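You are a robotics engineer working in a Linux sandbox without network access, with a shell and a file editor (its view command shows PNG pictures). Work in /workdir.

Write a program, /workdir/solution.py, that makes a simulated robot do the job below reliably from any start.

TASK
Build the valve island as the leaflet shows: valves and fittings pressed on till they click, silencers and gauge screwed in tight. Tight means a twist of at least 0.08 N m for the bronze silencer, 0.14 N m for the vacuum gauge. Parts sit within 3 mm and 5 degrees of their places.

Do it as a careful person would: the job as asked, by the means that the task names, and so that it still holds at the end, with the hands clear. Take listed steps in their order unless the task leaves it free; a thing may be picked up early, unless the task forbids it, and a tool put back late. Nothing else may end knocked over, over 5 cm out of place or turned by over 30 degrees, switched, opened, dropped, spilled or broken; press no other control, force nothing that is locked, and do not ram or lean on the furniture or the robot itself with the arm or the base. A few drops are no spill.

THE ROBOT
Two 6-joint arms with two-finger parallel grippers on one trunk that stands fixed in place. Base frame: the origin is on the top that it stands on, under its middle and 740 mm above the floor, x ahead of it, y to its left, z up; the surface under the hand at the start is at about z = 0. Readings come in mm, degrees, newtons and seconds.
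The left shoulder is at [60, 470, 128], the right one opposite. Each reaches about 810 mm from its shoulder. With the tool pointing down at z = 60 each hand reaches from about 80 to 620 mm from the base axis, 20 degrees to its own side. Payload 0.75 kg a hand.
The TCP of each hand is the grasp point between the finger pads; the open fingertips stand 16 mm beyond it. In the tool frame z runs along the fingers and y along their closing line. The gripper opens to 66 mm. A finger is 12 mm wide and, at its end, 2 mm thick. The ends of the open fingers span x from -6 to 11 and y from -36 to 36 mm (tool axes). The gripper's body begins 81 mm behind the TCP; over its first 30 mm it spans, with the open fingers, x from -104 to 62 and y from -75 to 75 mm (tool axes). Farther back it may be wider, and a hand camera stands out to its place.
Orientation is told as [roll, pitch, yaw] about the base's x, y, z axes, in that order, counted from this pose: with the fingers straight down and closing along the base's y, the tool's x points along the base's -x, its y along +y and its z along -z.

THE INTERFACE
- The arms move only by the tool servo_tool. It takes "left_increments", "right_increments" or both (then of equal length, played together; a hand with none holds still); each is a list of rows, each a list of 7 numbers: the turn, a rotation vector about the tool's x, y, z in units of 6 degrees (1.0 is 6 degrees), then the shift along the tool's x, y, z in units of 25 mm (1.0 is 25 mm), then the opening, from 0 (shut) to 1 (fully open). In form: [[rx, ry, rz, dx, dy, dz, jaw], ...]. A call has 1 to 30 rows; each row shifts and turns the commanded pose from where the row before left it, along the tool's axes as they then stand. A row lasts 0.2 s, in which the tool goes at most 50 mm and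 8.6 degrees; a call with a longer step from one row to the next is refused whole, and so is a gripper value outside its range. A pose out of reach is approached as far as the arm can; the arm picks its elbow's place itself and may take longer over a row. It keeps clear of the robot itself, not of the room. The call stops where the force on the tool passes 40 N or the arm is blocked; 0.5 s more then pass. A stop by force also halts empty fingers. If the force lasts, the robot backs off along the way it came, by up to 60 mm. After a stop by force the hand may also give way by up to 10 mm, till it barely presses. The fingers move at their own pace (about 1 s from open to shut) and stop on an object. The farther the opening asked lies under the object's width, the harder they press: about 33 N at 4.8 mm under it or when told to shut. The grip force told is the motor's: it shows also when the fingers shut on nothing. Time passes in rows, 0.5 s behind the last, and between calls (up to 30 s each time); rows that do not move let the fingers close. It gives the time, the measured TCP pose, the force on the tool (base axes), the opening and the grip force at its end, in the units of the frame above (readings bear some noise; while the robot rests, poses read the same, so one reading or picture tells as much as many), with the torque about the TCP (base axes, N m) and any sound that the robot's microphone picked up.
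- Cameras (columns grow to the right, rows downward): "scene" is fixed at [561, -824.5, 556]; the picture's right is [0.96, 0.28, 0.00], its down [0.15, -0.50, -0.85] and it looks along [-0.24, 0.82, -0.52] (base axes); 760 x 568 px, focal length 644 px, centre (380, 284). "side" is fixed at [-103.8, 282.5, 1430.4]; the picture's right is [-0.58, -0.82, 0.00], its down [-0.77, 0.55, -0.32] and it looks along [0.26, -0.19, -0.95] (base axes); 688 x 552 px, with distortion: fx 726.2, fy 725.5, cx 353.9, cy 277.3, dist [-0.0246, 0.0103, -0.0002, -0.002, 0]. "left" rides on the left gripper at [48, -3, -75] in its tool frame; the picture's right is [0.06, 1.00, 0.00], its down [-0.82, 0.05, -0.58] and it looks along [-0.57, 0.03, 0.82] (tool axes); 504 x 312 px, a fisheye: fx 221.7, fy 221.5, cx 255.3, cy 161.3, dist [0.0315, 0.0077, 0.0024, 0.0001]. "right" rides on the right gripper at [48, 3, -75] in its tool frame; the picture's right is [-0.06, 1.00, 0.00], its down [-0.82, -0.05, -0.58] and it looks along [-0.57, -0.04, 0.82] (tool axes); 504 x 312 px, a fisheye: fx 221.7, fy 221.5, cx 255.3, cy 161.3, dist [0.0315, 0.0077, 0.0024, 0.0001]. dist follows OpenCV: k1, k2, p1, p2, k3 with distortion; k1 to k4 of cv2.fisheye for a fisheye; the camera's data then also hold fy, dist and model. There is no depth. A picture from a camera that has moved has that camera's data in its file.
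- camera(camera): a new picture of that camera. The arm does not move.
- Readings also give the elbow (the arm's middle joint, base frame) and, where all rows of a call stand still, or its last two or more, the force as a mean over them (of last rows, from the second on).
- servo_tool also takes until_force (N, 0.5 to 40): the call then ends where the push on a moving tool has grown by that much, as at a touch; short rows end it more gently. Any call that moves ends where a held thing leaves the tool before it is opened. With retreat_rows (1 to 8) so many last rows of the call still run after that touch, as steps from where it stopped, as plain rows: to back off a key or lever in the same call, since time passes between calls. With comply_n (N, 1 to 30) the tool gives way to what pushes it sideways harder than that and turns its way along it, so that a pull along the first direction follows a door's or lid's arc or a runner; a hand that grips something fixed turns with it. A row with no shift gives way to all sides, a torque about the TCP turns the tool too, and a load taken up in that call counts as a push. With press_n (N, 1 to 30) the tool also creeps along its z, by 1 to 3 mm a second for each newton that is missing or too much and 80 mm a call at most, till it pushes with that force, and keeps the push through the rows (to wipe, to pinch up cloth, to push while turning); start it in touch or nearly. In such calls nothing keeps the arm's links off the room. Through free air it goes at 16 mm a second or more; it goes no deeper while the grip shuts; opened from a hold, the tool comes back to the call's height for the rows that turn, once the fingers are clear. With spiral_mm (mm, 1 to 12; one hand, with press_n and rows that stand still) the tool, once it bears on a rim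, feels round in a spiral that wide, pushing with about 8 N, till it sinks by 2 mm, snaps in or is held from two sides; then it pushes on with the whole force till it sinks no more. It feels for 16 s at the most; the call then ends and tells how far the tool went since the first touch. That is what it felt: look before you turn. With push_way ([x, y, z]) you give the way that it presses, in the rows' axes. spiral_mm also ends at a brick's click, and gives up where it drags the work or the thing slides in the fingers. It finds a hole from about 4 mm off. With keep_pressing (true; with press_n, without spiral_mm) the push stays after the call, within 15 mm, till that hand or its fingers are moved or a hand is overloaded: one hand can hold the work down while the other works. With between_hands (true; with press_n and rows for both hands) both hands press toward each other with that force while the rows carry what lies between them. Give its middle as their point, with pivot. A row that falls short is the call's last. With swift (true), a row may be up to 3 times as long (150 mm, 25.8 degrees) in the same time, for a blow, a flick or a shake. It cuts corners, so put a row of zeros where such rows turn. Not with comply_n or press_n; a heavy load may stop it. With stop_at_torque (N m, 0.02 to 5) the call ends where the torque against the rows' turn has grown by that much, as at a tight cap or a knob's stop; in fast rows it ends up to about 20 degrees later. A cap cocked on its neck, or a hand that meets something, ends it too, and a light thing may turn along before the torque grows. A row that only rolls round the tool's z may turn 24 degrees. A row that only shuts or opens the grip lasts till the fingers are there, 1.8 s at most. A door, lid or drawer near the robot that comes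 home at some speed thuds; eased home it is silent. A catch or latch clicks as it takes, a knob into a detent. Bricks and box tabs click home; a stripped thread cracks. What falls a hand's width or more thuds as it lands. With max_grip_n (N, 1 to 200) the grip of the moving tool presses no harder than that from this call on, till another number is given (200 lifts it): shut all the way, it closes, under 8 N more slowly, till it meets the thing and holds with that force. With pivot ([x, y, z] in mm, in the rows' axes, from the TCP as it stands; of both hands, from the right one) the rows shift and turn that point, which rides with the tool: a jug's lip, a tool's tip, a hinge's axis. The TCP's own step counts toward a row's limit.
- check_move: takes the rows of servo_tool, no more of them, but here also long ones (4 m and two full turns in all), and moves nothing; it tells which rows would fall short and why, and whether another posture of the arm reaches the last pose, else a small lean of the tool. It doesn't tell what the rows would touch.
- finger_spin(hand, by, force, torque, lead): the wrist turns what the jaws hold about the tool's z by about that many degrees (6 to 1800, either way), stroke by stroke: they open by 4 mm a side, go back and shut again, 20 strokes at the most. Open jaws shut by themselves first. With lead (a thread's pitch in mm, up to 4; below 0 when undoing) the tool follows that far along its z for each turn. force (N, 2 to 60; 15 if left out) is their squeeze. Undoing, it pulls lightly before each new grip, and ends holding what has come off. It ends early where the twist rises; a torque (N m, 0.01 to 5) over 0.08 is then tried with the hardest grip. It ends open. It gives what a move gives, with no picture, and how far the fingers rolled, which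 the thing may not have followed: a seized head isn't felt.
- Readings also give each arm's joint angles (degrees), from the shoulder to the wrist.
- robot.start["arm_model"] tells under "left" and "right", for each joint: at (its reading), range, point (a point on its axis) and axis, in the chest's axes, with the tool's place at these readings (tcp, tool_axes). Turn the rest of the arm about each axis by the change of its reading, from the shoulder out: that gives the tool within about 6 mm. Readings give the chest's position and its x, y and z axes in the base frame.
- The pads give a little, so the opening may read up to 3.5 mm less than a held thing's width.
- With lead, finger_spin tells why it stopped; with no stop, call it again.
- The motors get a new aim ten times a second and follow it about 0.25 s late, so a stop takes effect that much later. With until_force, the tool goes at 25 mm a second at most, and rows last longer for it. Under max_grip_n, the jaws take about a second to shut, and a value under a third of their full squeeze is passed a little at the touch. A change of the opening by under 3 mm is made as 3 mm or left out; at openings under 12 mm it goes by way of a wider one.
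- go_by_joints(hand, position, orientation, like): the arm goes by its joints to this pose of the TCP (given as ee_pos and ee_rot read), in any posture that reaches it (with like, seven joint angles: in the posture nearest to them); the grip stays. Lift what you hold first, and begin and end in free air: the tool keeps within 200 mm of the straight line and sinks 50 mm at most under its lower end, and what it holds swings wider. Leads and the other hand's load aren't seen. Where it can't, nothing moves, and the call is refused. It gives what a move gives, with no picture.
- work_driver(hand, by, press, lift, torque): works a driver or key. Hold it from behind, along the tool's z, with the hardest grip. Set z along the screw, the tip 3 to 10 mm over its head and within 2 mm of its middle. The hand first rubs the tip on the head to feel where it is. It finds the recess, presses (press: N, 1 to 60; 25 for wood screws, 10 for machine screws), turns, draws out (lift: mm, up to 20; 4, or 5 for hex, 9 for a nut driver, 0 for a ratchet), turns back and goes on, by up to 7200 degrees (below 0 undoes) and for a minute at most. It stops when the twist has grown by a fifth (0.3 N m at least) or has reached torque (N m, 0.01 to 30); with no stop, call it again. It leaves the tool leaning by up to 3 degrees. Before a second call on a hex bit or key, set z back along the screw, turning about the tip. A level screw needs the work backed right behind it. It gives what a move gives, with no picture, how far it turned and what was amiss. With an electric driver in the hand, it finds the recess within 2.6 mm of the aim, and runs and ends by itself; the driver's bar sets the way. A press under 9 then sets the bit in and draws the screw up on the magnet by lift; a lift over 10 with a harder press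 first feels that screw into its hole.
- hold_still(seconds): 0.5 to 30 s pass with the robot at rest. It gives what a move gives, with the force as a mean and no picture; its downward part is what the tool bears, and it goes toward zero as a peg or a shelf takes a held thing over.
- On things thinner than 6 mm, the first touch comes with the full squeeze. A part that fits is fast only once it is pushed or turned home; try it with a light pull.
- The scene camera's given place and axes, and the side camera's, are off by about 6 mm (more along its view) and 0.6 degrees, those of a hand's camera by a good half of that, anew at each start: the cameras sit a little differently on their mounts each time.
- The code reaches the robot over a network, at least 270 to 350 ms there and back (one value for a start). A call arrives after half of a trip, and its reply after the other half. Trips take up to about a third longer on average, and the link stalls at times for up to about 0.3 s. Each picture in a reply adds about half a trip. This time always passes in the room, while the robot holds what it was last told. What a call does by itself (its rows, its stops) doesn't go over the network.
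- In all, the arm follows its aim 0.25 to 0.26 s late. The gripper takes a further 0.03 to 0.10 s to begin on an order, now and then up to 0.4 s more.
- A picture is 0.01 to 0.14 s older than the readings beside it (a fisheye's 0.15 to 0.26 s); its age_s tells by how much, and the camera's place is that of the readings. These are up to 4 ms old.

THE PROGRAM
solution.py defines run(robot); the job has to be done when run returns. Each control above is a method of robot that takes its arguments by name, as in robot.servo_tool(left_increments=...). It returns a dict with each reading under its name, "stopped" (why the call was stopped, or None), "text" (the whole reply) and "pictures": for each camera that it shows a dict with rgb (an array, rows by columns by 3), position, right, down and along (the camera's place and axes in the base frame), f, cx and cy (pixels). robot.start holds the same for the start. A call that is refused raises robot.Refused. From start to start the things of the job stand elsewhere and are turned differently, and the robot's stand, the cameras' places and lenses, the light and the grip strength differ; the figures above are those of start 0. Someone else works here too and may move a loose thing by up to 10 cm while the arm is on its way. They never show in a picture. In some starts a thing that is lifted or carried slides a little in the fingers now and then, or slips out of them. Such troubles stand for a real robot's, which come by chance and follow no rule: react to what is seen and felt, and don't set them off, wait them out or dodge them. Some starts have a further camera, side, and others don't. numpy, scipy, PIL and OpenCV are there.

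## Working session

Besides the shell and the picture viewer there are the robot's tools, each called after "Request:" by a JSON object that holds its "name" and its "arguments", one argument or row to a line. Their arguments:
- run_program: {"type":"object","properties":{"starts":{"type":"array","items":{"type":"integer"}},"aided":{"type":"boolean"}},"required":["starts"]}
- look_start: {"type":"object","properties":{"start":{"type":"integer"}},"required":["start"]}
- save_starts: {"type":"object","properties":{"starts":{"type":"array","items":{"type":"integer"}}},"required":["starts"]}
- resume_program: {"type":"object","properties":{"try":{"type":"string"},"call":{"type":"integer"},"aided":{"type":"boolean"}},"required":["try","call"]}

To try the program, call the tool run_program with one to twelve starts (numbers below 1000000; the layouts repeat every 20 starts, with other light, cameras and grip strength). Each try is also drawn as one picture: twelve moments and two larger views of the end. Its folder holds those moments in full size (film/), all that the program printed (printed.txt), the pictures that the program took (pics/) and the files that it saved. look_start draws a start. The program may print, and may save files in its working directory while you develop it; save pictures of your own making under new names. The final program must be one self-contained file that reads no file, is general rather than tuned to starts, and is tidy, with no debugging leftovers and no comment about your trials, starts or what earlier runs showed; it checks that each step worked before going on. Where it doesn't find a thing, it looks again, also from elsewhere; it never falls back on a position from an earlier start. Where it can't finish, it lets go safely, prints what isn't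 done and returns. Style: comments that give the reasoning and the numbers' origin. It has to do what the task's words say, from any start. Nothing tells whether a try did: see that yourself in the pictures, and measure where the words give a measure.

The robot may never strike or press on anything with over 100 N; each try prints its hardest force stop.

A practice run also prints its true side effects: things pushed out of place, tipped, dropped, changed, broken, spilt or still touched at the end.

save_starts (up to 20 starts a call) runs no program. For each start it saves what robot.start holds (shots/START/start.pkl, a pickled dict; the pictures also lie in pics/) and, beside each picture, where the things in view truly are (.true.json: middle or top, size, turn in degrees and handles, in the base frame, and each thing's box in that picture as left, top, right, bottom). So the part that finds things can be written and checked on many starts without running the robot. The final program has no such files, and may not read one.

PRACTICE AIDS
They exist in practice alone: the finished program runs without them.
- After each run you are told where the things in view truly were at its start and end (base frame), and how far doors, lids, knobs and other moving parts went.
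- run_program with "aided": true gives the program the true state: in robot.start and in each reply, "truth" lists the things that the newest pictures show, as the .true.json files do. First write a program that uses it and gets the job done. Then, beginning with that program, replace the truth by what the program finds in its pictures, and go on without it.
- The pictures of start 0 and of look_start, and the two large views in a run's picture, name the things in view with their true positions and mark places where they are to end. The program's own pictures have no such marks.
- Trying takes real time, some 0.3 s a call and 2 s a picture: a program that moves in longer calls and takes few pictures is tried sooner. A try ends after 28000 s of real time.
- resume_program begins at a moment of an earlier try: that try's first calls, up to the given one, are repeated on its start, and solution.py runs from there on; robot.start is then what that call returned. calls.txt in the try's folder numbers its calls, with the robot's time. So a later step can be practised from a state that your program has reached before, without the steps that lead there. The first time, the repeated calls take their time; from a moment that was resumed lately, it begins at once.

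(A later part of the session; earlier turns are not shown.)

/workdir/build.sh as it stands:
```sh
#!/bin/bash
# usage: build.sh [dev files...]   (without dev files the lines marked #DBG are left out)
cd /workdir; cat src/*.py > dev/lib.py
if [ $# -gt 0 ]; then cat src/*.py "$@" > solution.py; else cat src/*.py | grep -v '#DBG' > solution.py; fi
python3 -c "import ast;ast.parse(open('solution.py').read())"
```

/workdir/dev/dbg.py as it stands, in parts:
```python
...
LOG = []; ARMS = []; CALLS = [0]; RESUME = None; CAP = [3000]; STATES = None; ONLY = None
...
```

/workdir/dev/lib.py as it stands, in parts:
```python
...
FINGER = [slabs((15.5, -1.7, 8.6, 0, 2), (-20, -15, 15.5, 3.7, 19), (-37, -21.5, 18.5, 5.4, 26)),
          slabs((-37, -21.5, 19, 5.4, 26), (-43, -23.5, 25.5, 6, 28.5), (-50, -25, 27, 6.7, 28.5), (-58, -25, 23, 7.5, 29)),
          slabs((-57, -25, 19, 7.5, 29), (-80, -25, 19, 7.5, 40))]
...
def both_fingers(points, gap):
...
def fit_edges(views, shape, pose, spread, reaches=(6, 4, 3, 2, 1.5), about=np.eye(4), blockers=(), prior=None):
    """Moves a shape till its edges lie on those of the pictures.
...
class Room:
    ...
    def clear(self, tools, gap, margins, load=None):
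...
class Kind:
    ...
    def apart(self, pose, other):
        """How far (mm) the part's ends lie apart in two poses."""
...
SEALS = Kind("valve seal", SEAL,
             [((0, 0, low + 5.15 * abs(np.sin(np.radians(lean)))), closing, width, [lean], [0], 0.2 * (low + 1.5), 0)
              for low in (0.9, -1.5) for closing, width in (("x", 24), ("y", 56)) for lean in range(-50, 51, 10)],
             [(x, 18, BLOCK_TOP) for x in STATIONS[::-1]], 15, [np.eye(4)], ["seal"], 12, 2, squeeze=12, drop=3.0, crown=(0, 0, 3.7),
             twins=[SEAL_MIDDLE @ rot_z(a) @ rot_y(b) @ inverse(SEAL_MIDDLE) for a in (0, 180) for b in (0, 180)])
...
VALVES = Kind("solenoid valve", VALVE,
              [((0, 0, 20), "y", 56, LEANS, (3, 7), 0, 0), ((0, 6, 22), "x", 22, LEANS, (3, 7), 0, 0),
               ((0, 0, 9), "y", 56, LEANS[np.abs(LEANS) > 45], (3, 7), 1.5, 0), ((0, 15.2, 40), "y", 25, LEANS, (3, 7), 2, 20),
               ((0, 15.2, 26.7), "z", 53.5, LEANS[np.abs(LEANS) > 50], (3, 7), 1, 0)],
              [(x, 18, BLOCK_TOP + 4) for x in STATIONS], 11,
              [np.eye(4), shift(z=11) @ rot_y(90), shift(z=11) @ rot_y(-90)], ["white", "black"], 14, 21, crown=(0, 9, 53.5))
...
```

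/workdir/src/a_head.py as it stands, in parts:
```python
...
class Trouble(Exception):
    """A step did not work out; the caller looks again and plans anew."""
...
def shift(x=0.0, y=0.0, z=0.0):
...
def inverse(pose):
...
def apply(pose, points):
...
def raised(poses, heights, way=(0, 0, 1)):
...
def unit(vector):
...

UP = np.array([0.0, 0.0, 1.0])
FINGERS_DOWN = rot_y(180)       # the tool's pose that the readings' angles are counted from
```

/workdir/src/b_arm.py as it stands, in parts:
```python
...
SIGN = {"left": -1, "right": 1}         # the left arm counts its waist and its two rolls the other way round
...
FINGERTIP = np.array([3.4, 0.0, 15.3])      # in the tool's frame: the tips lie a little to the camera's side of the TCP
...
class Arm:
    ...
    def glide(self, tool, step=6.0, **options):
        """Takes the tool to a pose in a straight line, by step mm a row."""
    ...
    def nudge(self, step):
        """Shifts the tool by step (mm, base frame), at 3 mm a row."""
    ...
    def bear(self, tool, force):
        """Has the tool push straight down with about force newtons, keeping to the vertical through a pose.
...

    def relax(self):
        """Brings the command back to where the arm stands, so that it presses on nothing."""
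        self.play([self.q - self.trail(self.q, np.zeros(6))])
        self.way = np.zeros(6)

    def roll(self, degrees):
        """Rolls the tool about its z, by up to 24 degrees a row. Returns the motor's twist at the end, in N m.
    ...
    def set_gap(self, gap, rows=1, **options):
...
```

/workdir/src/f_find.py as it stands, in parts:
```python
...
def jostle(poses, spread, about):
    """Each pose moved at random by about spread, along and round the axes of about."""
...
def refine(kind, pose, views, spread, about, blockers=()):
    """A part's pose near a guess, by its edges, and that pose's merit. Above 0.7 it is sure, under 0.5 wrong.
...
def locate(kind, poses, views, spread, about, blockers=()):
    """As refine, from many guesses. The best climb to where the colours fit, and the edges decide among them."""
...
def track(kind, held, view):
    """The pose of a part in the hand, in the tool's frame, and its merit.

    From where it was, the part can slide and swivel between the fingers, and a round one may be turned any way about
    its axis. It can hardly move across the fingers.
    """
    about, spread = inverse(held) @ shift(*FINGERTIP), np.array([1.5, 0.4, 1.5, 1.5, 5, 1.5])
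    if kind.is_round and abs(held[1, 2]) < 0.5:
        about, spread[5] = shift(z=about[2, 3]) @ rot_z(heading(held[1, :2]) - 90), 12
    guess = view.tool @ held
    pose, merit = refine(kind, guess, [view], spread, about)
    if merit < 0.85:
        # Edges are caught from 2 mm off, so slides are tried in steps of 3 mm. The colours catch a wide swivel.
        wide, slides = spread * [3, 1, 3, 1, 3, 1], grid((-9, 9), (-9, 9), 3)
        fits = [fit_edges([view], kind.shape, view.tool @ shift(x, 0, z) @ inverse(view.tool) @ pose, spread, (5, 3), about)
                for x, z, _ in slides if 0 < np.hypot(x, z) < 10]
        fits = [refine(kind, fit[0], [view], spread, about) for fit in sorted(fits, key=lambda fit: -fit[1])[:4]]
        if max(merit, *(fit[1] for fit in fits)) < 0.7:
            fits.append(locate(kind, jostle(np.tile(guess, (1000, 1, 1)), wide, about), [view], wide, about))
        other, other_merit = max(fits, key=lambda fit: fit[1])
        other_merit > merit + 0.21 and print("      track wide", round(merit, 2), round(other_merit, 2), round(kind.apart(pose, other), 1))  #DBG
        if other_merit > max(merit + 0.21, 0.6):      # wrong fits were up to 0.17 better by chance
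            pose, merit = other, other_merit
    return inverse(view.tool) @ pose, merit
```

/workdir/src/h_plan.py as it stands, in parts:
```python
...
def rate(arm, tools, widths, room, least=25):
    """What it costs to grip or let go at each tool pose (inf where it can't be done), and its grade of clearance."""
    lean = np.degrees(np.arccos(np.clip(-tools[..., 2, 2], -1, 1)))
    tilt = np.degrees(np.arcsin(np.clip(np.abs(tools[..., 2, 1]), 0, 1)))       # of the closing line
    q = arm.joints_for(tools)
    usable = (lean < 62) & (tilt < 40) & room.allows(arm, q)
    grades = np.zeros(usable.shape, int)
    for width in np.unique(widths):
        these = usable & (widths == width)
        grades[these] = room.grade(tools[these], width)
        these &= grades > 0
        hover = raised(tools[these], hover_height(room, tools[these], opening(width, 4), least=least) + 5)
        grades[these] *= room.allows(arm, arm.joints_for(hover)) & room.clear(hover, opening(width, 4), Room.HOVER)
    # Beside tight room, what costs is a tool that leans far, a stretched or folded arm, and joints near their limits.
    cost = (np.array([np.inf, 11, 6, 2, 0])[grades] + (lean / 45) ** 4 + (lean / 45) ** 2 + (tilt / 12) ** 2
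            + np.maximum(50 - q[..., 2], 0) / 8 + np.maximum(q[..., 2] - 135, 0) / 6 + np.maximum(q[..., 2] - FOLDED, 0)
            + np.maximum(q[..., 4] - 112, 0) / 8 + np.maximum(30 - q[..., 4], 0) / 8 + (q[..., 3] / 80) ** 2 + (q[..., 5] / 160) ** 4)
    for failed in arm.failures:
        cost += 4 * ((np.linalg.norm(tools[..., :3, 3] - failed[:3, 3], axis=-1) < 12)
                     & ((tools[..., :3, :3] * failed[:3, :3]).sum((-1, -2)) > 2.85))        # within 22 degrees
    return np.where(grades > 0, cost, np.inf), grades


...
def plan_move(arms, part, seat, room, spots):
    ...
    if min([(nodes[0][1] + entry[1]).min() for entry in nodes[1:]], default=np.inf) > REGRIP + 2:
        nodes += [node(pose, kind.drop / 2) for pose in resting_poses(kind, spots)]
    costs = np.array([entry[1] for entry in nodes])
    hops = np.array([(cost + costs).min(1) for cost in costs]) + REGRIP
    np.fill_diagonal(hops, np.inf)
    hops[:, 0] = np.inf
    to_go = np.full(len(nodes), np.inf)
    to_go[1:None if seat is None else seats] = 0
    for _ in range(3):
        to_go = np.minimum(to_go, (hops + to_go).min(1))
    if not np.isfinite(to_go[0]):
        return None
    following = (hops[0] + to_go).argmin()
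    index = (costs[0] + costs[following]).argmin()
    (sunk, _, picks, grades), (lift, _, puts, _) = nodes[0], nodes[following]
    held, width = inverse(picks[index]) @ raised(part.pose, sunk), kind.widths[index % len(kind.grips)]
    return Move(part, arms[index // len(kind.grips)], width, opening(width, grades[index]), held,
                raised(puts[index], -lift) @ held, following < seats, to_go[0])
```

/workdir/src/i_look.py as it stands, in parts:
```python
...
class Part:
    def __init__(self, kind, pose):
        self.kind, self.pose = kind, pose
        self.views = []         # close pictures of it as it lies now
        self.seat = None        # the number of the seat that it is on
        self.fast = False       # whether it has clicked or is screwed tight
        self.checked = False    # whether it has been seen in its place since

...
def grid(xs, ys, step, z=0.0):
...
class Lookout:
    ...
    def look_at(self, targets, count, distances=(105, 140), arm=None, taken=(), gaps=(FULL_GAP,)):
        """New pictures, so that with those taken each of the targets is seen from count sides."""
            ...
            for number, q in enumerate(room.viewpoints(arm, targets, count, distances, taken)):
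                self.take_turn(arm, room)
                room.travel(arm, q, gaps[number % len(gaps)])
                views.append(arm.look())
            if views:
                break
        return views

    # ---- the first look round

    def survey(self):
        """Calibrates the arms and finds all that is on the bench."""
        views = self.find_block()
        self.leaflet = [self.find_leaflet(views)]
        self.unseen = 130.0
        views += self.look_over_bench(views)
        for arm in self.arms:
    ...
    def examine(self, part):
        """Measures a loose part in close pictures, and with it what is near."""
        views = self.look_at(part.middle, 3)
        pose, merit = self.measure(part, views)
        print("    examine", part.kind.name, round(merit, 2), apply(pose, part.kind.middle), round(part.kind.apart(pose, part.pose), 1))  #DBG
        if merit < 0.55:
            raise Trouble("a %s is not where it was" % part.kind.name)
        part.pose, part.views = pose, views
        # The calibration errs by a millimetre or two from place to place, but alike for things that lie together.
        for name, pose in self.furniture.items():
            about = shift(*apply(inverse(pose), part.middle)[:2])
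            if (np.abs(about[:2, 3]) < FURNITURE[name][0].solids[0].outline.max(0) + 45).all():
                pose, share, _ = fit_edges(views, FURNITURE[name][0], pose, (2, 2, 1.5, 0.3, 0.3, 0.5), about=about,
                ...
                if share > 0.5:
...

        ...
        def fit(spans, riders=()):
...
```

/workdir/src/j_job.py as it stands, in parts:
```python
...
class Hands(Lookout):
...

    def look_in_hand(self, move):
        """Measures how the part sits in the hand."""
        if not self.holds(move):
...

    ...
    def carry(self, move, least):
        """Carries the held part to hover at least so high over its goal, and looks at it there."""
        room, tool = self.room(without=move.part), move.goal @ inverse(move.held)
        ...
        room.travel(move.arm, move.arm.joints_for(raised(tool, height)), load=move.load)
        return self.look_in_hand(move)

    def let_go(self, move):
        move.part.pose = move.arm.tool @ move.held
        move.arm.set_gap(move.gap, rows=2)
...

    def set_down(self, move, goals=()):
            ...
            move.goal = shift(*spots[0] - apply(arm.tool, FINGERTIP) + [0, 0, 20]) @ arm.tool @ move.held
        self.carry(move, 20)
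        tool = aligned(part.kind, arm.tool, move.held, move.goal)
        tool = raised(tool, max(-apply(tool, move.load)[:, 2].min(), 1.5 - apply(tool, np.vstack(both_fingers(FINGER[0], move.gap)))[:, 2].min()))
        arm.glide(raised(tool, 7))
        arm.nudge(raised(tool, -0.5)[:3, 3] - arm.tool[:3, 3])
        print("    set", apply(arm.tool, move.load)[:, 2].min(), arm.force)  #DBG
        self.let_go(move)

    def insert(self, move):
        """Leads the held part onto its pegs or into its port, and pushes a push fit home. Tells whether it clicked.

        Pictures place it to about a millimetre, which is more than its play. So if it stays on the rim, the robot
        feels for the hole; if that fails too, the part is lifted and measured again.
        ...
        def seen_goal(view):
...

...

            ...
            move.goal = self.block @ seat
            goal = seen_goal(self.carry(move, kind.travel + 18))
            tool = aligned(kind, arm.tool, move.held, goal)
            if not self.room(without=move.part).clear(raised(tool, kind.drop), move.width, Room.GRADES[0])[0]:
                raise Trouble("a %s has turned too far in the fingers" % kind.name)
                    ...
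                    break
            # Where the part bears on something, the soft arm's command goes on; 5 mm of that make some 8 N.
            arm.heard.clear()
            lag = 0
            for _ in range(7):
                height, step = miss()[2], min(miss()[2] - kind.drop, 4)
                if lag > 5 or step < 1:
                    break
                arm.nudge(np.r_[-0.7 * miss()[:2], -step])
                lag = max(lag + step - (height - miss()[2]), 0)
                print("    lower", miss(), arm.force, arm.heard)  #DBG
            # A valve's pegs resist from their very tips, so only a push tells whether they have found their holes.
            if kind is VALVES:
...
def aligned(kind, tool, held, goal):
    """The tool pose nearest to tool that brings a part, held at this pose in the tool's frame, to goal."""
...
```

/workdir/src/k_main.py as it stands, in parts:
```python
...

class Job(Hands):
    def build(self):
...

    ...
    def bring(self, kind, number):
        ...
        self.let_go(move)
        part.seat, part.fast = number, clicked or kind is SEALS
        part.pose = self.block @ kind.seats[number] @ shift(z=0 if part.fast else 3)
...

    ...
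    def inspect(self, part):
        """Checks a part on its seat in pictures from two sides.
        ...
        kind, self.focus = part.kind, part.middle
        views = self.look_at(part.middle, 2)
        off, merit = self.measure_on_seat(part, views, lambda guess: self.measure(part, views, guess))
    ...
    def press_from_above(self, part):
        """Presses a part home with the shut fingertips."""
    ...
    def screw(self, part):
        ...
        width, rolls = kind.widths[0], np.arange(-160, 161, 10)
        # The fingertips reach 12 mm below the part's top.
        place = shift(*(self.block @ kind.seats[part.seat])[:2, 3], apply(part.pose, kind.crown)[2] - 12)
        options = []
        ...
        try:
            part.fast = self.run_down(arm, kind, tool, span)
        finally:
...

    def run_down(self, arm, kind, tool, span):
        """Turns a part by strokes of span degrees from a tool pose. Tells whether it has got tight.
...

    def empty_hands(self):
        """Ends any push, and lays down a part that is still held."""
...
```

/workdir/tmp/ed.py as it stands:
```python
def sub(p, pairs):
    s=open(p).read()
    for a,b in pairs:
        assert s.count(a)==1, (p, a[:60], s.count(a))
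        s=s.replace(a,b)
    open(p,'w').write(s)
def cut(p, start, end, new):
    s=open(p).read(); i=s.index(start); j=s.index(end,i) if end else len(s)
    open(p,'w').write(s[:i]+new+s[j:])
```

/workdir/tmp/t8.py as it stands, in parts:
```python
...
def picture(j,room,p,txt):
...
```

```bash
cd /workdir; python - <<'E'
import sys; sys.path.insert(0,'tmp')
from ed import *
s=open('src/f_find.py').read()
a=s.index("    guess = view.tool @ held\n    pose, merit = refine(kind, guess, [view], spread, about)")
s=s[:a]+'''    guess, wide = view.tool @ held, spread * [3, 1, 3, 1, 3, 1]
    pose, merit = refine(kind, guess, [view], spread, about)
    # Edges are caught from 2 mm off, so slides are tried in steps of 3 mm. The colours catch a wide swivel.
    fits = [fit_edges([view], kind.shape, view.tool @ shift(x, 0, z) @ held, spread, (5, 3), about)
            for x, z, _ in grid((-9, 9), (-9, 9), 3) if 0 < np.hypot(x, z) < 10]
    fits = [refine(kind, fit[0], [view], spread, about) for fit in sorted(fits, key=lambda fit: -fit[1])[:4]]
    if max(merit, *(fit[1] for fit in fits)) < 0.7:
        fits.append(locate(kind, jostle(np.tile(guess, (1000, 1, 1)), wide, about), [view], wide, about))
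    # Seen end-on, a wrong fit can be up to 0.17 better by chance, and one that leans the other way just as good.
    gains = [other_merit - merit - 0.008 * angle_between(other[:3, 2], guess[:3, 2]) for other, other_merit in fits]
    if max(gains) > 0.17:
        print("      track wide", round(merit, 2), round(fits[np.argmax(gains)][1], 2), round(kind.apart(pose, fits[np.argmax(gains)][0]), 1))  #DBG
        pose, merit = fits[np.argmax(gains)]
    return inverse(view.tool) @ pose, merit
'''
open('src/f_find.py','w').write(s)
sub('src/a_head.py',[('''UP = np.array''','''def angle_between(a, b):
    return np.degrees(np.arccos(np.clip((unit(a) * unit(b)).sum(-1), -1, 1)))


UP = np.array''')])
sub('src/h_plan.py',[("lean = np.degrees(np.arccos(np.clip(-tools[..., 2, 2], -1, 1)))","lean = angle_between(tools[..., :3, 2], -UP)")])
sub('src/b_arm.py',[('''    def relax(self):''','''    def descend(self, tool, way=UP, point=FINGERTIP, step=4.0):
        """Lowers a point of the tool to its place by steps that are each aimed anew. Returns how far it stays short.

        Where the hand bears on something, the soft arm's command goes on. It stops at 5 mm of that, some 8 N.
        """
        def miss():
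            return apply(self.tool, point) - apply(tool, point)

        lag = 0
        for _ in range(int(miss() @ way / step) + 4):
            height = miss() @ way
            if lag > 5 or height < 1:
                break
            down = min(height, step + step / 2 * (height < 1.5 * step))
            if not self.nudge(-0.7 * (miss() - height * way) - down * way):
                break
            lag = max(lag + down - (height - miss() @ way), 0)
            print("    lower", miss(), self.force, *self.heard)  #DBG
        return miss() @ way

    def relax(self):''')])
sub('src/j_job.py',[('''        for _ in range(3):
            arm.nudge(apply(tool, FINGERTIP) - apply(arm.tool, FINGERTIP) + 0.3 * way)
            short = (apply(arm.tool, FINGERTIP) - apply(tool, FINGERTIP)) @ way
            print("    down", apply(arm.tool, FINGERTIP) - apply(tool, FINGERTIP), arm.force)  #DBG
            if short < 1.2 or arm.force[2] > 7:
                break
        if short > 3.5:
''','''        if arm.descend(raised(tool, 0.3, way), way) > 3.2:
'''),
('''    def look_in_hand(self, move):
        """Measures how the part sits in the hand."""''','''    def look_in_hand(self, move):
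        """Measures how the part sits in the hand, and returns the picture."""'''),
('''        """Carries the held part to hover at least so high over its goal, and looks at it there."""''','''        """Carries the held part to hover at least so high over its goal."""'''),
('''        return self.look_in_hand(move)

    def let_go''','''
    def let_go'''),
('''        self.carry(move, 20)
        tool = aligned(part.kind, arm.tool, move.held, move.goal)
        tool = raised(tool, max(-apply(tool, move.load)[:, 2].min(), 1.5 - apply(tool, np.vstack(both_fingers(FINGER[0], move.gap)))[:, 2].min()))
        arm.glide(raised(tool, 7))
        arm.nudge(raised(tool, -0.5)[:3, 3] - arm.tool[:3, 3])
''','''        self.carry(move, 20)
        try:
            self.look_in_hand(move)
            by_feel = 7
        except Trouble:
            by_feel = 20
        tool = aligned(part.kind, arm.tool, move.held, move.goal)
        fingers = np.vstack(both_fingers(FINGER[0], move.gap))
        tool = raised(tool, max(-apply(tool, move.load)[:, 2].min(), 1.5 - apply(tool, fingers)[:, 2].min()))
        arm.glide(raised(tool, by_feel))
        arm.descend(raised(tool, -0.5), step=5.0)
'''),
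('''            goal = seen_goal(self.carry(move, kind.travel + 18))
''','''            self.carry(move, kind.travel + 18)
            goal = seen_goal(self.look_in_hand(move))
'''),
('''            # Where the part bears on something, the soft arm's command goes on; 5 mm of that make some 8 N.
            arm.heard.clear()
            lag = 0
            for _ in range(7):
                height, step = miss()[2], min(miss()[2] - kind.drop, 4)
                if lag > 5 or step < 1:
                    break
                arm.nudge(np.r_[-0.7 * miss()[:2], -step])
                lag = max(lag + step - (height - miss()[2]), 0)
                print("    lower", miss(), arm.force, arm.heard)  #DBG
''','''            arm.heard.clear()
            arm.descend(raised(tool, kind.drop), UP, tip)
'''),
])
sub('src/i_look.py',[('''    # ---- the first look round''','''    def look_closely(self, point, count):
        """Pictures of a point from count sides. Where the arms can't get near enough, they look from farther off."""
        views = self.look_at(point, count)
        return views if len(views) > 1 else views + self.look_at(point, count, (150, 220), taken=views)

    # ---- the first look round'''),
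("views = self.look_at(part.middle, 3)","views = self.look_closely(part.middle, 3)"),
("""        self.checked = False    # whether""","""        self.turned = 0         # by how many degrees it has been screwed in
        self.checked = False    # whether"""),
])
sub('src/k_main.py',[("views = self.look_at(part.middle, 2)","views = self.look_closely(part.middle, 2)"),
("part.seat, part.fast = number, clicked or kind is SEALS","part.seat, part.fast, part.turned = number, clicked or kind is SEALS, 0"),
("self.run_down(arm, kind, tool, span)","self.run_down(arm, part, tool, span)"),
("# The fingertips reach 12 mm below the part's top.\n        place = shift(*(self.block @ kind.seats[part.seat])[:2, 3], apply(part.pose, kind.crown)[2] - 12)",
 "# The fingertips reach 12 mm below the part's top.\n        place = shift(*(self.block @ kind.seats[part.seat])[:2, 3], apply(part.pose, kind.crown)[2] - 12)")])
cut('src/k_main.py','    def run_down(','    def empty_hands','''    def run_down(self, arm, part, tool, span):
        """Turns a part by strokes of up to span degrees from a tool pose. Tells whether it has got tight.

        The threads have three turns of 1 mm. Fingers that slip on a tight part can drag the block about, so the
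        long strokes end 40 degrees short of that, and the rest is felt for by small steps.
        """
        kind, wrist, idle, first = part.kind, arm.command[5], [], part.turned
        width = kind.widths[0]

        def shut(squeeze):
            arm.set_gap(0, rows=3, max_grip_n=squeeze)
            if abs(arm.gap - width + 1) > 3.5:
                raise Trouble("the fingers missed a %s" % kind.name)

        def turn_back():
            arm.relax()
            arm.set_gap(width + 10)
            idle.append(-arm.roll((wrist - arm.command[5]) * SIGN[arm.side]))       # the wrist's own friction
            miss = raised(tool, (min(first, THREAD) - min(part.turned, THREAD)) / 360)[:3, 3] - arm.tool[:3, 3]
            print("    back %.2f" % idle[-1], -miss)  #DBG
            if np.linalg.norm(miss * [1, 1, 0.5]) > 1.5:
                arm.nudge(0.8 * miss)
                arm.relax()

        while part.turned < first + THREAD + 360:
            stroke = min(span, THREAD - 40 - part.turned)
            if stroke > 0:
                shut(kind.clutch)       # a light grip slips before the thread can come to harm
                twist = arm.roll(stroke)
                print("    stroke", stroke, arm.gap, round(twist, 2), arm.tool[:3, 3] - tool[:3, 3], arm.force, *arm.heard)  #DBG
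                part.turned += stroke
                if stroke > span - 100:
                    turn_back()
                if part.turned < THREAD - 40 and twist - np.mean(idle or [0]) < 0.11:
                    continue
            shut(200)
            left = span - abs(arm.command[5] - wrist) if part.turned >= THREAD - 40 else 24
            if self.tighten(arm, part, np.mean(idle or [0]), left):
                return True
            turn_back()
        return False

    def tighten(self, arm, part, idle, degrees):
        """Turns on by small steps, for so many degrees at most, till the twist is safely over what counts as tight.

        A thread runs at 0.03 N m, and a twist reads true to 0.02. Even the hardest grip slips at 0.2 to 0.3 N m on a
        silencer and at 0.7 on the gauge, which their threads bear.
        """
        twists = [0] * 6
        for _ in range(int(degrees / 8)):
            twists.append(arm.roll(8) - idle)
            part.turned += 8
            print("      tighten %d %.2f" % (part.turned, twists[-1]), *arm.heard)  #DBG
            # Where a weak grip slips early, the mean of many readings needs less of a margin.
            if min(twists[-2:]) > 2 * part.kind.twist or twists[-1] > 3 * part.kind.twist or np.mean(twists[-6:]) > 1.5 * part.kind.twist:
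                return True
        return False

''')
sub('src/k_main.py',[("class Job(Hands):","THREAD = 1080       # degrees from where a thread catches to where its part is tight\n\n\nclass Job(Hands):")])
E
sed -n '/def run_down/,/def empty_hands/p' src/k_main.py | tail -25; cat >> dev/dbg.py <<'E'
def truth_of(view_arm, name, near):
    t = [t for t in (LOG and [e for e in LOG if e['kind'] == 'cam'][-1]['truth'] or []) if t['name'] == name]
    t = min(t, key=lambda t: np.linalg.norm(np.subtract(t['centre'], near)), default=None)
    return t if t and np.linalg.norm(np.subtract(t['centre'], near)) < 20 else None
E
cat > dev/e21.py <<'E'
CAP[0]=2600
_glance=Job.glance
def glance(self, part, arm):
    _glance(self, part, arm)
    t=truth_of(arm, part.kind.name, part.middle)
    if t: print('    TRUE', t['centre'], 'tilt', t.get('tilt',0))
    if t and part.kind is VALVES and part.fast and t.get('tilt',0)>=2:
        self.inspect(part); self.press_from_above(part); self.inspect(part)
        t=truth_of(arm, part.kind.name, part.middle)
        if t: print('    TRUE AFTER PRESS', t['centre'], 'tilt', t.get('tilt',0))
Job.glance=glance
E
./build.sh dev/dbg.py dev/states.py dev/e21.py; python tmp/trk2.py 0 > tmp/o0.txt & python tmp/trk2.py 1 > tmp/o1.txt; wait; cat tmp/o0.txt tmp/o1.txt | grep lat
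```

```text
                    continue
            shut(200)
            left = span - abs(arm.command[5] - wrist) if part.turned >= THREAD - 40 else 24
            if self.tighten(arm, part, np.mean(idle or [0]), left):
                return True
            turn_back()
        return False

    def tighten(self, arm, part, idle, degrees):
        """Turns on by small steps, for so many degrees at most, till the twist is safely over what counts as tight.

        A thread runs at 0.03 N m, and a twist reads true to 0.02. Even the hardest grip slips at 0.2 to 0.3 N m on a
        silencer and at 0.7 on the gauge, which their threads bear.
        """
        twists = [0] * 6
        for _ in range(int(degrees / 8)):
            twists.append(arm.roll(8) - idle)
            part.turned += 8
            print("      tighten %d %.2f" % (part.turned, twists[-1]), *arm.heard)  #DBG
            # Where a weak grip slips early, the mean of many readings needs less of a margin.
            if min(twists[-2:]) > 2 * part.kind.twist or twists[-1] > 3 * part.kind.twist or np.mean(twists[-6:]) > 1.5 * part.kind.twist:
                return True
        return False

    def empty_hands(self):
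valve seal 14 lat>1.5: 1  axial>2: 0
solenoid valve 14 lat>1.5: 0  axial>2: 0
push-in fitting 12 lat>1.5: 1  axial>2: 1
bronze silencer 40 lat>1.5: 11  axial>2: 15
vacuum gauge 16 lat>1.5: 0  axial>2: 0
valve seal 18 lat>1.5: 0  axial>2: 1
solenoid valve 18 lat>1.5: 0  axial>2: 0
push-in fitting 16 lat>1.5: 2  axial>2: 2
bronze silencer 38 lat>1.5: 5  axial>2: 11
vacuum gauge 18 lat>1.5: 2  axial>2: 1
```

```bash
cd /workdir; sed -i 's/CAP\[0\]=2600/CAP[0]=3200/' dev/e21.py; ./build.sh dev/dbg.py dev/e21.py; python -c "import ast;ast.parse(open('solution.py').read())"; python -m pyflakes solution.py 2>&1 | head
```

```text
python3.13: No module named pyflakes
```

Request:
{"name": "run_program", "arguments": {
  "starts": [40,41,42,43,44,45,46,47,48,49,50,51],
  "aided": true
}}

```text
start 40: the simulator could not run this start; take another

start 41: the simulator could not run this start; take another

start 42: the simulator could not run this start; take another

start 43: the program ran to its end; ended at 2294 s after 1124 calls; force stops 0; side effects: none; picture: runs/021_start43/film.png
truly, at the start (base frame, mm): manifold block middle [367.0, -7.0, 25.0], turned -84.0 degrees; valve seal middle [430.0, 383.0, 18.0], turned -90.0 degrees; valve seal middle [430.0, 327.0, 18.0], turned -90.0 degrees; valve seal middle [430.0, 271.0, 18.0], turned -90.0 degrees; valve seal middle [430.0, 215.0, 18.0], turned -90.0 degrees; solenoid valve middle [218.0, -358.0, 17.0], turned -179.0 degrees; push-in fitting middle [338.0, 201.0, 16.0], turned 96.0 degrees; solenoid valve middle [430.0, -350.0, 19.0], turned 46.0 degrees; push-in fitting middle [248.0, 171.0, 10.0], turned -114.0 degrees; solenoid valve middle [515.0, -327.0, 15.0], turned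 1.0 degrees; push-in fitting middle [295.0, 447.0, 8.0], turned 80.0 degrees; solenoid valve middle [214.0, -263.0, 17.0], turned -179.0 degrees; push-in fitting middle [236.0, 443.0, 8.0], turned -49.0 degrees; bronze silencer middle [376.0, -431.0, 18.0], turned 85.0 degrees; bronze silencer middle [425.0, -232.0, 18.0], turned -23.0 degrees; vacuum gauge middle [520.0, -422.0, 21.0], turned -136.0 degrees
truly, at the end (base frame, mm): manifold block middle [367.0, -7.0, 25.0], turned -83.0 degrees; valve seal middle [382.0, 16.0, 37.0], turned -84.0 degrees; valve seal middle [377.0, 60.0, 37.0], turned -83.0 degrees; valve seal middle [387.0, -27.0, 37.0], turned -84.0 degrees; valve seal middle [392.0, -70.0, 37.0], turned -84.0 degrees; solenoid valve middle [392.0, -71.0, 66.0], turned -84.0 degrees; push-in fitting middle [338.0, -77.0, 41.0], turned 161.0 degrees; solenoid valve middle [382.0, 16.0, 66.0], turned -83.0 degrees; push-in fitting middle [333.0, -33.0, 41.0], turned -164.0 degrees; solenoid valve middle [377.0, 60.0, 66.0], turned -83.0 degrees; push-in fitting middle [323.0, 54.0, 41.0], turned -7.0 degrees; solenoid valve middle [387.0, -28.0, 66.0], turned -84.0 degrees; push-in fitting middle [328.0, 10.0, 41.0], turned 45.0 degrees; bronze silencer middle [325.0, 111.0, 50.0], turned 143.0 degrees; bronze silencer middle [381.0, 117.0, 50.0], turned 100.0 degrees; vacuum gauge middle [381.0, -129.0, 48.0], turned -100.0 degrees

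start 44: the program ran to its end; ended at 2374 s after 1139 calls; force stops 1, the hardest at 45 N; side effects: none; picture: runs/021_start44/film.png
truly, at the start (base frame, mm): manifold block middle [403.0, -11.0, 25.0], turned -90.0 degrees; valve seal middle [427.0, 383.0, 18.0], turned -95.0 degrees; valve seal middle [422.0, 327.0, 18.0], turned -95.0 degrees; valve seal middle [416.0, 272.0, 18.0], turned -95.0 degrees; valve seal middle [411.0, 216.0, 18.0], turned -95.0 degrees; solenoid valve middle [486.0, -416.0, 17.0], turned 0.0 degrees; push-in fitting middle [478.0, 374.0, 16.0], turned 120.0 degrees; solenoid valve middle [249.0, -248.0, 19.0], turned 5.0 degrees; push-in fitting middle [228.0, 131.0, 8.0], turned -69.0 degrees; solenoid valve middle [396.0, -411.0, 19.0], turned -90.0 degrees; push-in fitting middle [226.0, 203.0, 16.0], turned -48.0 degrees; solenoid valve middle [379.0, -243.0, 19.0], turned 61.0 degrees; push-in fitting middle [473.0, 228.0, 16.0], turned 156.0 degrees; bronze silencer middle [231.0, -357.0, 18.0], turned 111.0 degrees; bronze silencer middle [235.0, -304.0, 18.0], turned -108.0 degrees; vacuum gauge middle [314.0, -372.0, 29.0], turned -56.0 degrees
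truly, at the end (base frame, mm): manifold block middle [403.0, -11.0, 25.0], turned -90.0 degrees; valve seal middle [421.0, -77.0, 37.0], turned -91.0 degrees; valve seal middle [422.0, 54.0, 37.0], turned -90.0 degrees; valve seal middle [421.0, 12.0, 37.0], turned -89.0 degrees; valve seal middle [421.0, -34.0, 37.0], turned -92.0 degrees; solenoid valve middle [421.0, -78.0, 66.0], turned -90.0 degrees; push-in fitting middle [367.0, -77.0, 41.0], turned 116.0 degrees; solenoid valve middle [422.0, 55.0, 66.0], turned -90.0 degrees; push-in fitting middle [367.0, 11.0, 41.0], turned -139.0 degrees; solenoid valve middle [421.0, -35.0, 67.0], turned -90.0 degrees; push-in fitting middle [368.0, 55.0, 41.0], turned 178.0 degrees; solenoid valve middle [422.0, 9.0, 67.0], turned -90.0 degrees; push-in fitting middle [367.0, -33.0, 41.0], turned 178.0 degrees; bronze silencer middle [376.0, 111.0, 50.0], turned 121.0 degrees; bronze silencer middle [432.0, 111.0, 50.0], turned 107.0 degrees; vacuum gauge middle [402.0, -133.0, 48.0], turned -38.0 degrees

start 45: the program ran to its end; ended at 2506 s after 1207 calls; force stops 1, the hardest at 40 N; side effects: none; picture: runs/021_start45/film.png
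truly, at the start (base frame, mm): manifold block middle [390.0, -12.0, 25.0], turned -90.0 degrees; valve seal middle [430.0, 383.0, 18.0], turned -90.0 degrees; valve seal middle [430.0, 327.0, 18.0], turned -90.0 degrees; valve seal middle [430.0, 271.0, 18.0], turned -90.0 degrees; valve seal middle [430.0, 215.0, 18.0], turned -90.0 degrees; solenoid valve middle [213.0, -320.0, 18.0], turned -175.0 degrees; push-in fitting middle [420.0, 441.0, 8.0], turned 95.0 degrees; solenoid valve middle [488.0, -282.0, 16.0], turned 5.0 degrees; push-in fitting middle [454.0, 157.0, 8.0], turned -83.0 degrees; solenoid valve middle [521.0, -362.0, 14.0], turned -1.0 degrees; push-in fitting middle [482.0, 58.0, 8.0], turned 162.0 degrees; solenoid valve middle [375.0, -275.0, 19.0], turned -3.0 degrees; push-in fitting middle [518.0, 263.0, 8.0], turned 60.0 degrees; bronze silencer middle [226.0, -264.0, 18.0], turned 51.0 degrees; bronze silencer middle [215.0, -423.0, 10.0], turned 11.0 degrees; vacuum gauge middle [499.0, -425.0, 21.0], turned 103.0 degrees
truly, at the end (base frame, mm): manifold block middle [390.0, -12.0, 25.0], turned -90.0 degrees; valve seal middle [408.0, 10.0, 37.0], turned -91.0 degrees; valve seal middle [408.0, -34.0, 37.0], turned -89.0 degrees; valve seal middle [408.0, 53.0, 37.0], turned -90.0 degrees; valve seal middle [408.0, -78.0, 37.0], turned -89.0 degrees; solenoid valve middle [408.0, -78.0, 66.0], turned -91.0 degrees; push-in fitting middle [354.0, -78.0, 41.0], turned -180.0 degrees; solenoid valve middle [408.0, 9.0, 67.0], turned -90.0 degrees; push-in fitting middle [354.0, 10.0, 41.0], turned -54.0 degrees; solenoid valve middle [408.0, -34.0, 66.0], turned -90.0 degrees; push-in fitting middle [354.0, 54.0, 41.0], turned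 -164.0 degrees; solenoid valve middle [408.0, 54.0, 66.0], turned -89.0 degrees; push-in fitting middle [354.0, -34.0, 41.0], turned 160.0 degrees; bronze silencer middle [418.0, 110.0, 50.0], turned 106.0 degrees; bronze silencer middle [362.0, 110.0, 50.0], turned 134.0 degrees; vacuum gauge middle [390.0, -134.0, 48.0], turned 63.0 degrees

start 46: the program ran to its end; ended at 2574 s after 1236 calls; force stops 0; side effects: none; picture: runs/021_start46/film.png
truly, at the start (base frame, mm): manifold block middle [401.0, -15.0, 25.0], turned -91.0 degrees; valve seal middle [427.0, 392.0, 18.0], turned -92.0 degrees; valve seal middle [425.0, 336.0, 18.0], turned -92.0 degrees; valve seal middle [424.0, 280.0, 18.0], turned -92.0 degrees; valve seal middle [422.0, 224.0, 18.0], turned -92.0 degrees; solenoid valve middle [346.0, -366.0, 19.0], turned 86.0 degrees; push-in fitting middle [508.0, 399.0, 8.0], turned 21.0 degrees; solenoid valve middle [450.0, -305.0, 19.0], turned 73.0 degrees; push-in fitting middle [477.0, 273.0, 16.0], turned 115.0 degrees; solenoid valve middle [595.0, -359.0, 11.0], turned 77.0 degrees; push-in fitting middle [221.0, 354.0, 8.0], turned -177.0 degrees; solenoid valve middle [202.0, -335.0, 15.0], turned 176.0 degrees; push-in fitting middle [477.0, 181.0, 14.0], turned -70.0 degrees; bronze silencer middle [237.0, -283.0, 18.0], turned -49.0 degrees; bronze silencer middle [346.0, -466.0, 10.0], turned -71.0 degrees; vacuum gauge middle [324.0, -218.0, 29.0], turned 101.0 degrees
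truly, at the end (base frame, mm): manifold block middle [401.0, -15.0, 25.0], turned -91.0 degrees; valve seal middle [418.0, -81.0, 37.0], turned 90.0 degrees; valve seal middle [419.0, 7.0, 37.0], turned -90.0 degrees; valve seal middle [419.0, 50.0, 37.0], turned -92.0 degrees; valve seal middle [419.0, -37.0, 37.0], turned -91.0 degrees; solenoid valve middle [419.0, 6.0, 66.0], turned -90.0 degrees; push-in fitting middle [365.0, 7.0, 41.0], turned 179.0 degrees; solenoid valve middle [420.0, 49.0, 67.0], turned -90.0 degrees; push-in fitting middle [364.0, -81.0, 41.0], turned -170.0 degrees; solenoid valve middle [419.0, -38.0, 66.0], turned -90.0 degrees; push-in fitting middle [365.0, 51.0, 41.0], turned 138.0 degrees; solenoid valve middle [418.0, -82.0, 66.0], turned -91.0 degrees; push-in fitting middle [365.0, -37.0, 41.0], turned 162.0 degrees; bronze silencer middle [430.0, 106.0, 50.0], turned -29.0 degrees; bronze silencer middle [374.0, 107.0, 50.0], turned -106.0 degrees; vacuum gauge middle [400.0, -137.0, 48.0], turned 103.0 degrees

start 47: the simulator could not run this start; take another

start 48: the program ran to its end; ended at 2661 s after 1263 calls; force stops 0; side effects: none; picture: runs/021_start48/film.png
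truly, at the start (base frame, mm): manifold block middle [390.0, 48.0, 25.0], turned -95.0 degrees; valve seal middle [430.0, 433.0, 18.0], turned -90.0 degrees; valve seal middle [430.0, 377.0, 18.0], turned -90.0 degrees; valve seal middle [430.0, 321.0, 18.0], turned -90.0 degrees; valve seal middle [430.0, 265.0, 18.0], turned -90.0 degrees; solenoid valve middle [349.0, -165.0, 19.0], turned 124.0 degrees; push-in fitting middle [370.0, 443.0, 16.0], turned -89.0 degrees; solenoid valve middle [466.0, -384.0, 19.0], turned -98.0 degrees; push-in fitting middle [251.0, 244.0, 16.0], turned 123.0 degrees; solenoid valve middle [251.0, -191.0, 19.0], turned 103.0 degrees; push-in fitting middle [269.0, 381.0, 16.0], turned 53.0 degrees; solenoid valve middle [250.0, -308.0, 19.0], turned 137.0 degrees; push-in fitting middle [327.0, 449.0, 16.0], turned -42.0 degrees; bronze silencer middle [422.0, -296.0, 18.0], turned -52.0 degrees; bronze silencer middle [409.0, -351.0, 18.0], turned 113.0 degrees; vacuum gauge middle [231.0, -388.0, 21.0], turned -88.0 degrees
truly, at the end (base frame, mm): manifold block middle [389.0, 47.0, 25.0], turned -95.0 degrees; valve seal middle [413.0, 111.0, 37.0], turned -94.0 degrees; valve seal middle [402.0, -21.0, 37.0], turned -95.0 degrees; valve seal middle [406.0, 23.0, 37.0], turned -95.0 degrees; valve seal middle [409.0, 67.0, 37.0], turned -95.0 degrees; solenoid valve middle [402.0, -22.0, 67.0], turned -95.0 degrees; push-in fitting middle [352.0, 28.0, 41.0], turned -152.0 degrees; solenoid valve middle [405.0, 23.0, 66.0], turned -95.0 degrees; push-in fitting middle [355.0, 72.0, 41.0], turned 150.0 degrees; solenoid valve middle [412.0, 111.0, 66.0], turned -94.0 degrees; push-in fitting middle [348.0, -16.0,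 41.0], turned -172.0 degrees; solenoid valve middle [409.0, 67.0, 66.0], turned -94.0 degrees; push-in fitting middle [359.0, 116.0, 41.0], turned -95.0 degrees; bronze silencer middle [427.0, 166.0, 50.0], turned -31.0 degrees; bronze silencer middle [371.0, 171.0, 50.0], turned 73.0 degrees; vacuum gauge middle [379.0, -75.0, 48.0], turned -124.0 degrees

start 49: the program ran to its end; ended at 2476 s after 1176 calls; force stops 0; side effects: none; picture: runs/021_start49/film.png
truly, at the start (base frame, mm): manifold block middle [368.0, 100.0, 25.0], turned -89.0 degrees; valve seal middle [430.0, 483.0, 18.0], turned -90.0 degrees; valve seal middle [430.0, 427.0, 18.0], turned -90.0 degrees; valve seal middle [430.0, 371.0, 18.0], turned -90.0 degrees; valve seal middle [430.0, 315.0, 18.0], turned -90.0 degrees; solenoid valve middle [412.0, -115.0, 19.0], turned -3.0 degrees; push-in fitting middle [403.0, 541.0, 8.0], turned -144.0 degrees; solenoid valve middle [415.0, -194.0, 35.0], turned -90.0 degrees; push-in fitting middle [232.0, 322.0, 10.0], turned -174.0 degrees; solenoid valve middle [204.0, -240.0, 16.0], turned 180.0 degrees; push-in fitting middle [276.0, 410.0, 16.0], turned 144.0 degrees; solenoid valve middle [427.0, -335.0, 19.0], turned -64.0 degrees; push-in fitting middle [484.0, 156.0, 8.0], turned 60.0 degrees; bronze silencer middle [493.0, -206.0, 16.0], turned 127.0 degrees; bronze silencer middle [504.0, -339.0, 10.0], turned -49.0 degrees; vacuum gauge middle [283.0, -137.0, 29.0], turned -131.0 degrees
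truly, at the end (base frame, mm): manifold block middle [368.0, 100.0, 25.0], turned -89.0 degrees; valve seal middle [385.0, 123.0, 37.0], turned -89.0 degrees; valve seal middle [388.0, 34.0, 37.0], turned -89.0 degrees; valve seal middle [386.0, 78.0, 37.0], turned -91.0 degrees; valve seal middle [384.0, 166.0, 37.0], turned -88.0 degrees; solenoid valve middle [386.0, 78.0, 66.0], turned -89.0 degrees; push-in fitting middle [330.0, 165.0, 41.0], turned 173.0 degrees; solenoid valve middle [384.0, 167.0, 66.0], turned -89.0 degrees; push-in fitting middle [332.0, 77.0, 41.0], turned -177.0 degrees; solenoid valve middle [385.0, 122.0, 66.0], turned -89.0 degrees; push-in fitting middle [333.0, 33.0, 41.0], turned -135.0 degrees; solenoid valve middle [387.0, 34.0, 66.0], turned -89.0 degrees; push-in fitting middle [331.0, 121.0, 41.0], turned 175.0 degrees; bronze silencer middle [393.0, 223.0, 50.0], turned -43.0 degrees; bronze silencer middle [337.0, 221.0, 50.0], turned 76.0 degrees; vacuum gauge middle [370.0, -22.0, 48.0], turned -172.0 degrees

start 50: the simulator could not run this start; take another

start 51: the program ran to its end; ended at 2400 s after 1140 calls; force stops 0; side effects: none; picture: runs/021_start51/film.png
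truly, at the start (base frame, mm): manifold block middle [404.0, -3.0, 25.0], turned -85.0 degrees; valve seal middle [430.0, 383.0, 18.0], turned -90.0 degrees; valve seal middle [430.0, 327.0, 18.0], turned -90.0 degrees; valve seal middle [430.0, 271.0, 18.0], turned -90.0 degrees; valve seal middle [430.0, 215.0, 18.0], turned -90.0 degrees; solenoid valve middle [455.0, -256.0, 19.0], turned 178.0 degrees; push-in fitting middle [457.0, 449.0, 8.0], turned -71.0 degrees; solenoid valve middle [236.0, -249.0, 19.0], turned -174.0 degrees; push-in fitting middle [282.0, 396.0, 16.0], turned -106.0 degrees; solenoid valve middle [501.0, -406.0, 17.0], turned -3.0 degrees; push-in fitting middle [531.0, 243.0, 8.0], turned -159.0 degrees; solenoid valve middle [314.0, -417.0, 19.0], turned 77.0 degrees; push-in fitting middle [495.0, 236.0, 16.0], turned 169.0 degrees; bronze silencer middle [443.0, -358.0, 18.0], turned 34.0 degrees; bronze silencer middle [260.0, -313.0, 18.0], turned 60.0 degrees; vacuum gauge middle [516.0, -285.0, 21.0], turned 67.0 degrees
truly, at the end (base frame, mm): manifold block middle [404.0, -3.0, 25.0], turned -85.0 degrees; valve seal middle [420.0, 20.0, 37.0], turned -84.0 degrees; valve seal middle [424.0, -23.0, 37.0], turned -85.0 degrees; valve seal middle [428.0, -67.0, 37.0], turned -84.0 degrees; valve seal middle [415.0, 65.0, 37.0], turned -85.0 degrees; solenoid valve middle [420.0, 20.0, 66.0], turned -85.0 degrees; push-in fitting middle [361.0, 59.0, 41.0], turned 84.0 degrees; solenoid valve middle [424.0, -24.0, 66.0], turned -85.0 degrees; push-in fitting middle [374.0, -72.0, 41.0], turned -174.0 degrees; solenoid valve middle [428.0, -67.0, 66.0], turned -85.0 degrees; push-in fitting middle [366.0, 15.0, 41.0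], turned 145.0 degrees; solenoid valve middle [416.0, 64.0, 66.0], turned -84.0 degrees; push-in fitting middle [370.0, -28.0, 41.0], turned -155.0 degrees; bronze silencer middle [364.0, 116.0, 50.0], turned 122.0 degrees; bronze silencer middle [420.0, 121.0, 50.0], turned 95.0 degrees; vacuum gauge middle [415.0, -125.0, 48.0], turned 89.0 degrees
```

```bash
cd /workdir; ls runs | grep 021; ls -la runs/021_start40 2>/dev/null; free -m; dmesg 2>/dev/null | tail -3; cat /sys/fs/cgroup/memory.events 2>/dev/null; cat /sys/fs/cgroup/memory.peak 2>/dev/null; df -h /workdir | tail -1; for d in runs/021_*; do echo "== $d"; grep -E "Trouble|STOP|Giving|Not done|built|Error|follow block|gone|escape|no click|cpu|AFTER" $d/printed.txt | cut -c1-200; done; python tmp/check.py 021
```

```text
021_start40
021_start41
021_start42
021_start43
021_start44
021_start45
021_start46
021_start47
021_start48
021_start49
021_start50
021_start51
total 156
drwxr-xr-x  4 agent agent   4096 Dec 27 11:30 .
drwxr-xr-x 78 agent agent   4096 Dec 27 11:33 ..
drwxr-xr-x  2 agent agent  12288 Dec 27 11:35 .link
drwxr-xr-x  2 agent agent   4096 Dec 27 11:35 pics
-rw-r--r--  1 agent agent    931 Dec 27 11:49 printed.txt
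-rw-r--r--  1 agent agent 129117 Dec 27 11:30 solution.py
               total        used        free      shared  buff/cache   available
Mem:            3984         354        3658          13         192        3630
Swap:              0           0           0
/dev/vda        252G  4.3G   77G   6% /
== runs/021_start40
== runs/021_start41
== runs/021_start42
== runs/021_start43
    no click [-1.92  0.26  3.14 -0.93  9.74 -0.93]
    TRUE AFTER PRESS [377.0, 60.0, 66.0] tilt 0
    no click [-0.78 -0.23  2.24  0.8  -0.19 -2.56]
The valve island is built.
cpu 296.697197239 clock 2294.1
== runs/021_start44
   STOP ['clock: 781.7', 'head pan, tilt: [-7.8, 49.9]', 'stops so far: 1, the hardest at 45 N', 'stopped in row 3 (left hand): the force on the tool passed its limit at 45 N (the readings are from af
    TRUE AFTER PRESS [422.0, 55.0, 66.0] tilt 0
Trouble: a solenoid valve can't be reached from above.
    follow block 0.81 [ 0.09  0.09 -0.08 -0.17  0.03 -0.07]
Trouble: a solenoid valve can't be reached from above.
    follow block 0.8 [-0.03  0.02 -0.02 -0.09  0.22 -0.07]
The valve island is built.
cpu 291.926649799 clock 2373.4
== runs/021_start45
   STOP ['clock: 732.4', 'stops so far: 1, the hardest at 40 N', 'stopped in row 3 (left hand): the force on the tool passed its limit at 40 N (the readings are from after the stop); the commanded pos
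    TRUE AFTER PRESS [408.0, 54.0, 66.0] tilt 0
Trouble: a solenoid valve can't be reached from above.
    follow block 0.78 [ 0.08  0.2  -0.02  0.32 -0.1  -0.06]
The valve island is built.
cpu 331.558380004 clock 2506.2
== runs/021_start46
Trouble: a solenoid valve can't be reached from above.
    follow block 0.7 [ 0.22  0.13  0.22 -0.02  0.1  -0.09]
Trouble: a solenoid valve is not where it was.
    gone solenoid valve [ 587.05 -346.1    14.7 ] -0.28
   STOP ['clock: 1515.0', 'stopped in row 13 (left hand): the held thing left the tool; the commanded pose is now the measured one'] [ 0.1 -0.7 -0.6]
Trouble: the arm was stopped on its way.
    follow block 0.73 [-0.11 -0.42  0.37 -0.06  0.26  0.15]
The valve island is built.
cpu 318.522544401 clock 2574.2
== runs/021_start47
== runs/021_start48
    TRUE AFTER PRESS [413.0, 112.0, 66.0] tilt 0
Trouble: the manifold block is not where it was.
   STOP ['clock: 857.5', 'stops so far: 1', 'stopped in row 5 (right hand): the arm was blocked; the commanded pose is now the measured one'] [-3.2 -4.4 -2.5]
Trouble: the arm was stopped on its way.
Trouble: a solenoid valve is still in the hand.
    follow block 0.82 [ 0.69 -0.26 -0.05 -0.   -0.13 -0.04]
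Trouble: a solenoid valve can't be reached from above.
    follow block 0.77 [ 0.8  -0.58 -0.44  0.08 -0.4  -0.04]
    no click [-0.27 -0.06  1.78  1.57  0.3   1.69]
   STOP ['clock: 1961.3', 'stops so far: 1', 'stopped in row 9 (right hand): the held thing left the tool; the commanded pose is now the measured one'] [0.1 0.  0.4]
Trouble: the arm was stopped on its way.
    follow block 0.79 [ 0.7   0.76  1.14  0.22 -0.07 -0.23]
The valve island is built.
cpu 351.724127274 clock 2660.7
== runs/021_start49
    TRUE AFTER PRESS [385.0, 122.0, 66.0] tilt 0
The valve island is built.
cpu 307.894597118 clock 2475.7
== runs/021_start50
== runs/021_start51
Trouble: a valve seal is not where it was.
    follow block 0.65 [ 1.08 -0.03 -0.87  0.34  0.18  0.14]
    gone valve seal [236.28   1.27  -6.47] -0.22
The valve island is built.
cpu 299.294104219 clock 2399.8Traceback (most recent call last):
  File "/workdir/tmp/check.py", line 22, in <module>
    for d in sorted(glob.glob('runs/%s_*'%sys.argv[1])): check(d)
                                                         ~~~~~^^^
  File "/workdir/tmp/check.py", line 5, in check
    L=pickle.load(open(d+'/log.pkl','rb')); c=[e for e in L if e['kind']=='cam' and e['truth']]
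                  ~~~~^^^^^^^^^^^^^^^^^^^
FileNotFoundError: [Errno 2] No such file or directory: 'runs/021_start40/log.pkl'
```

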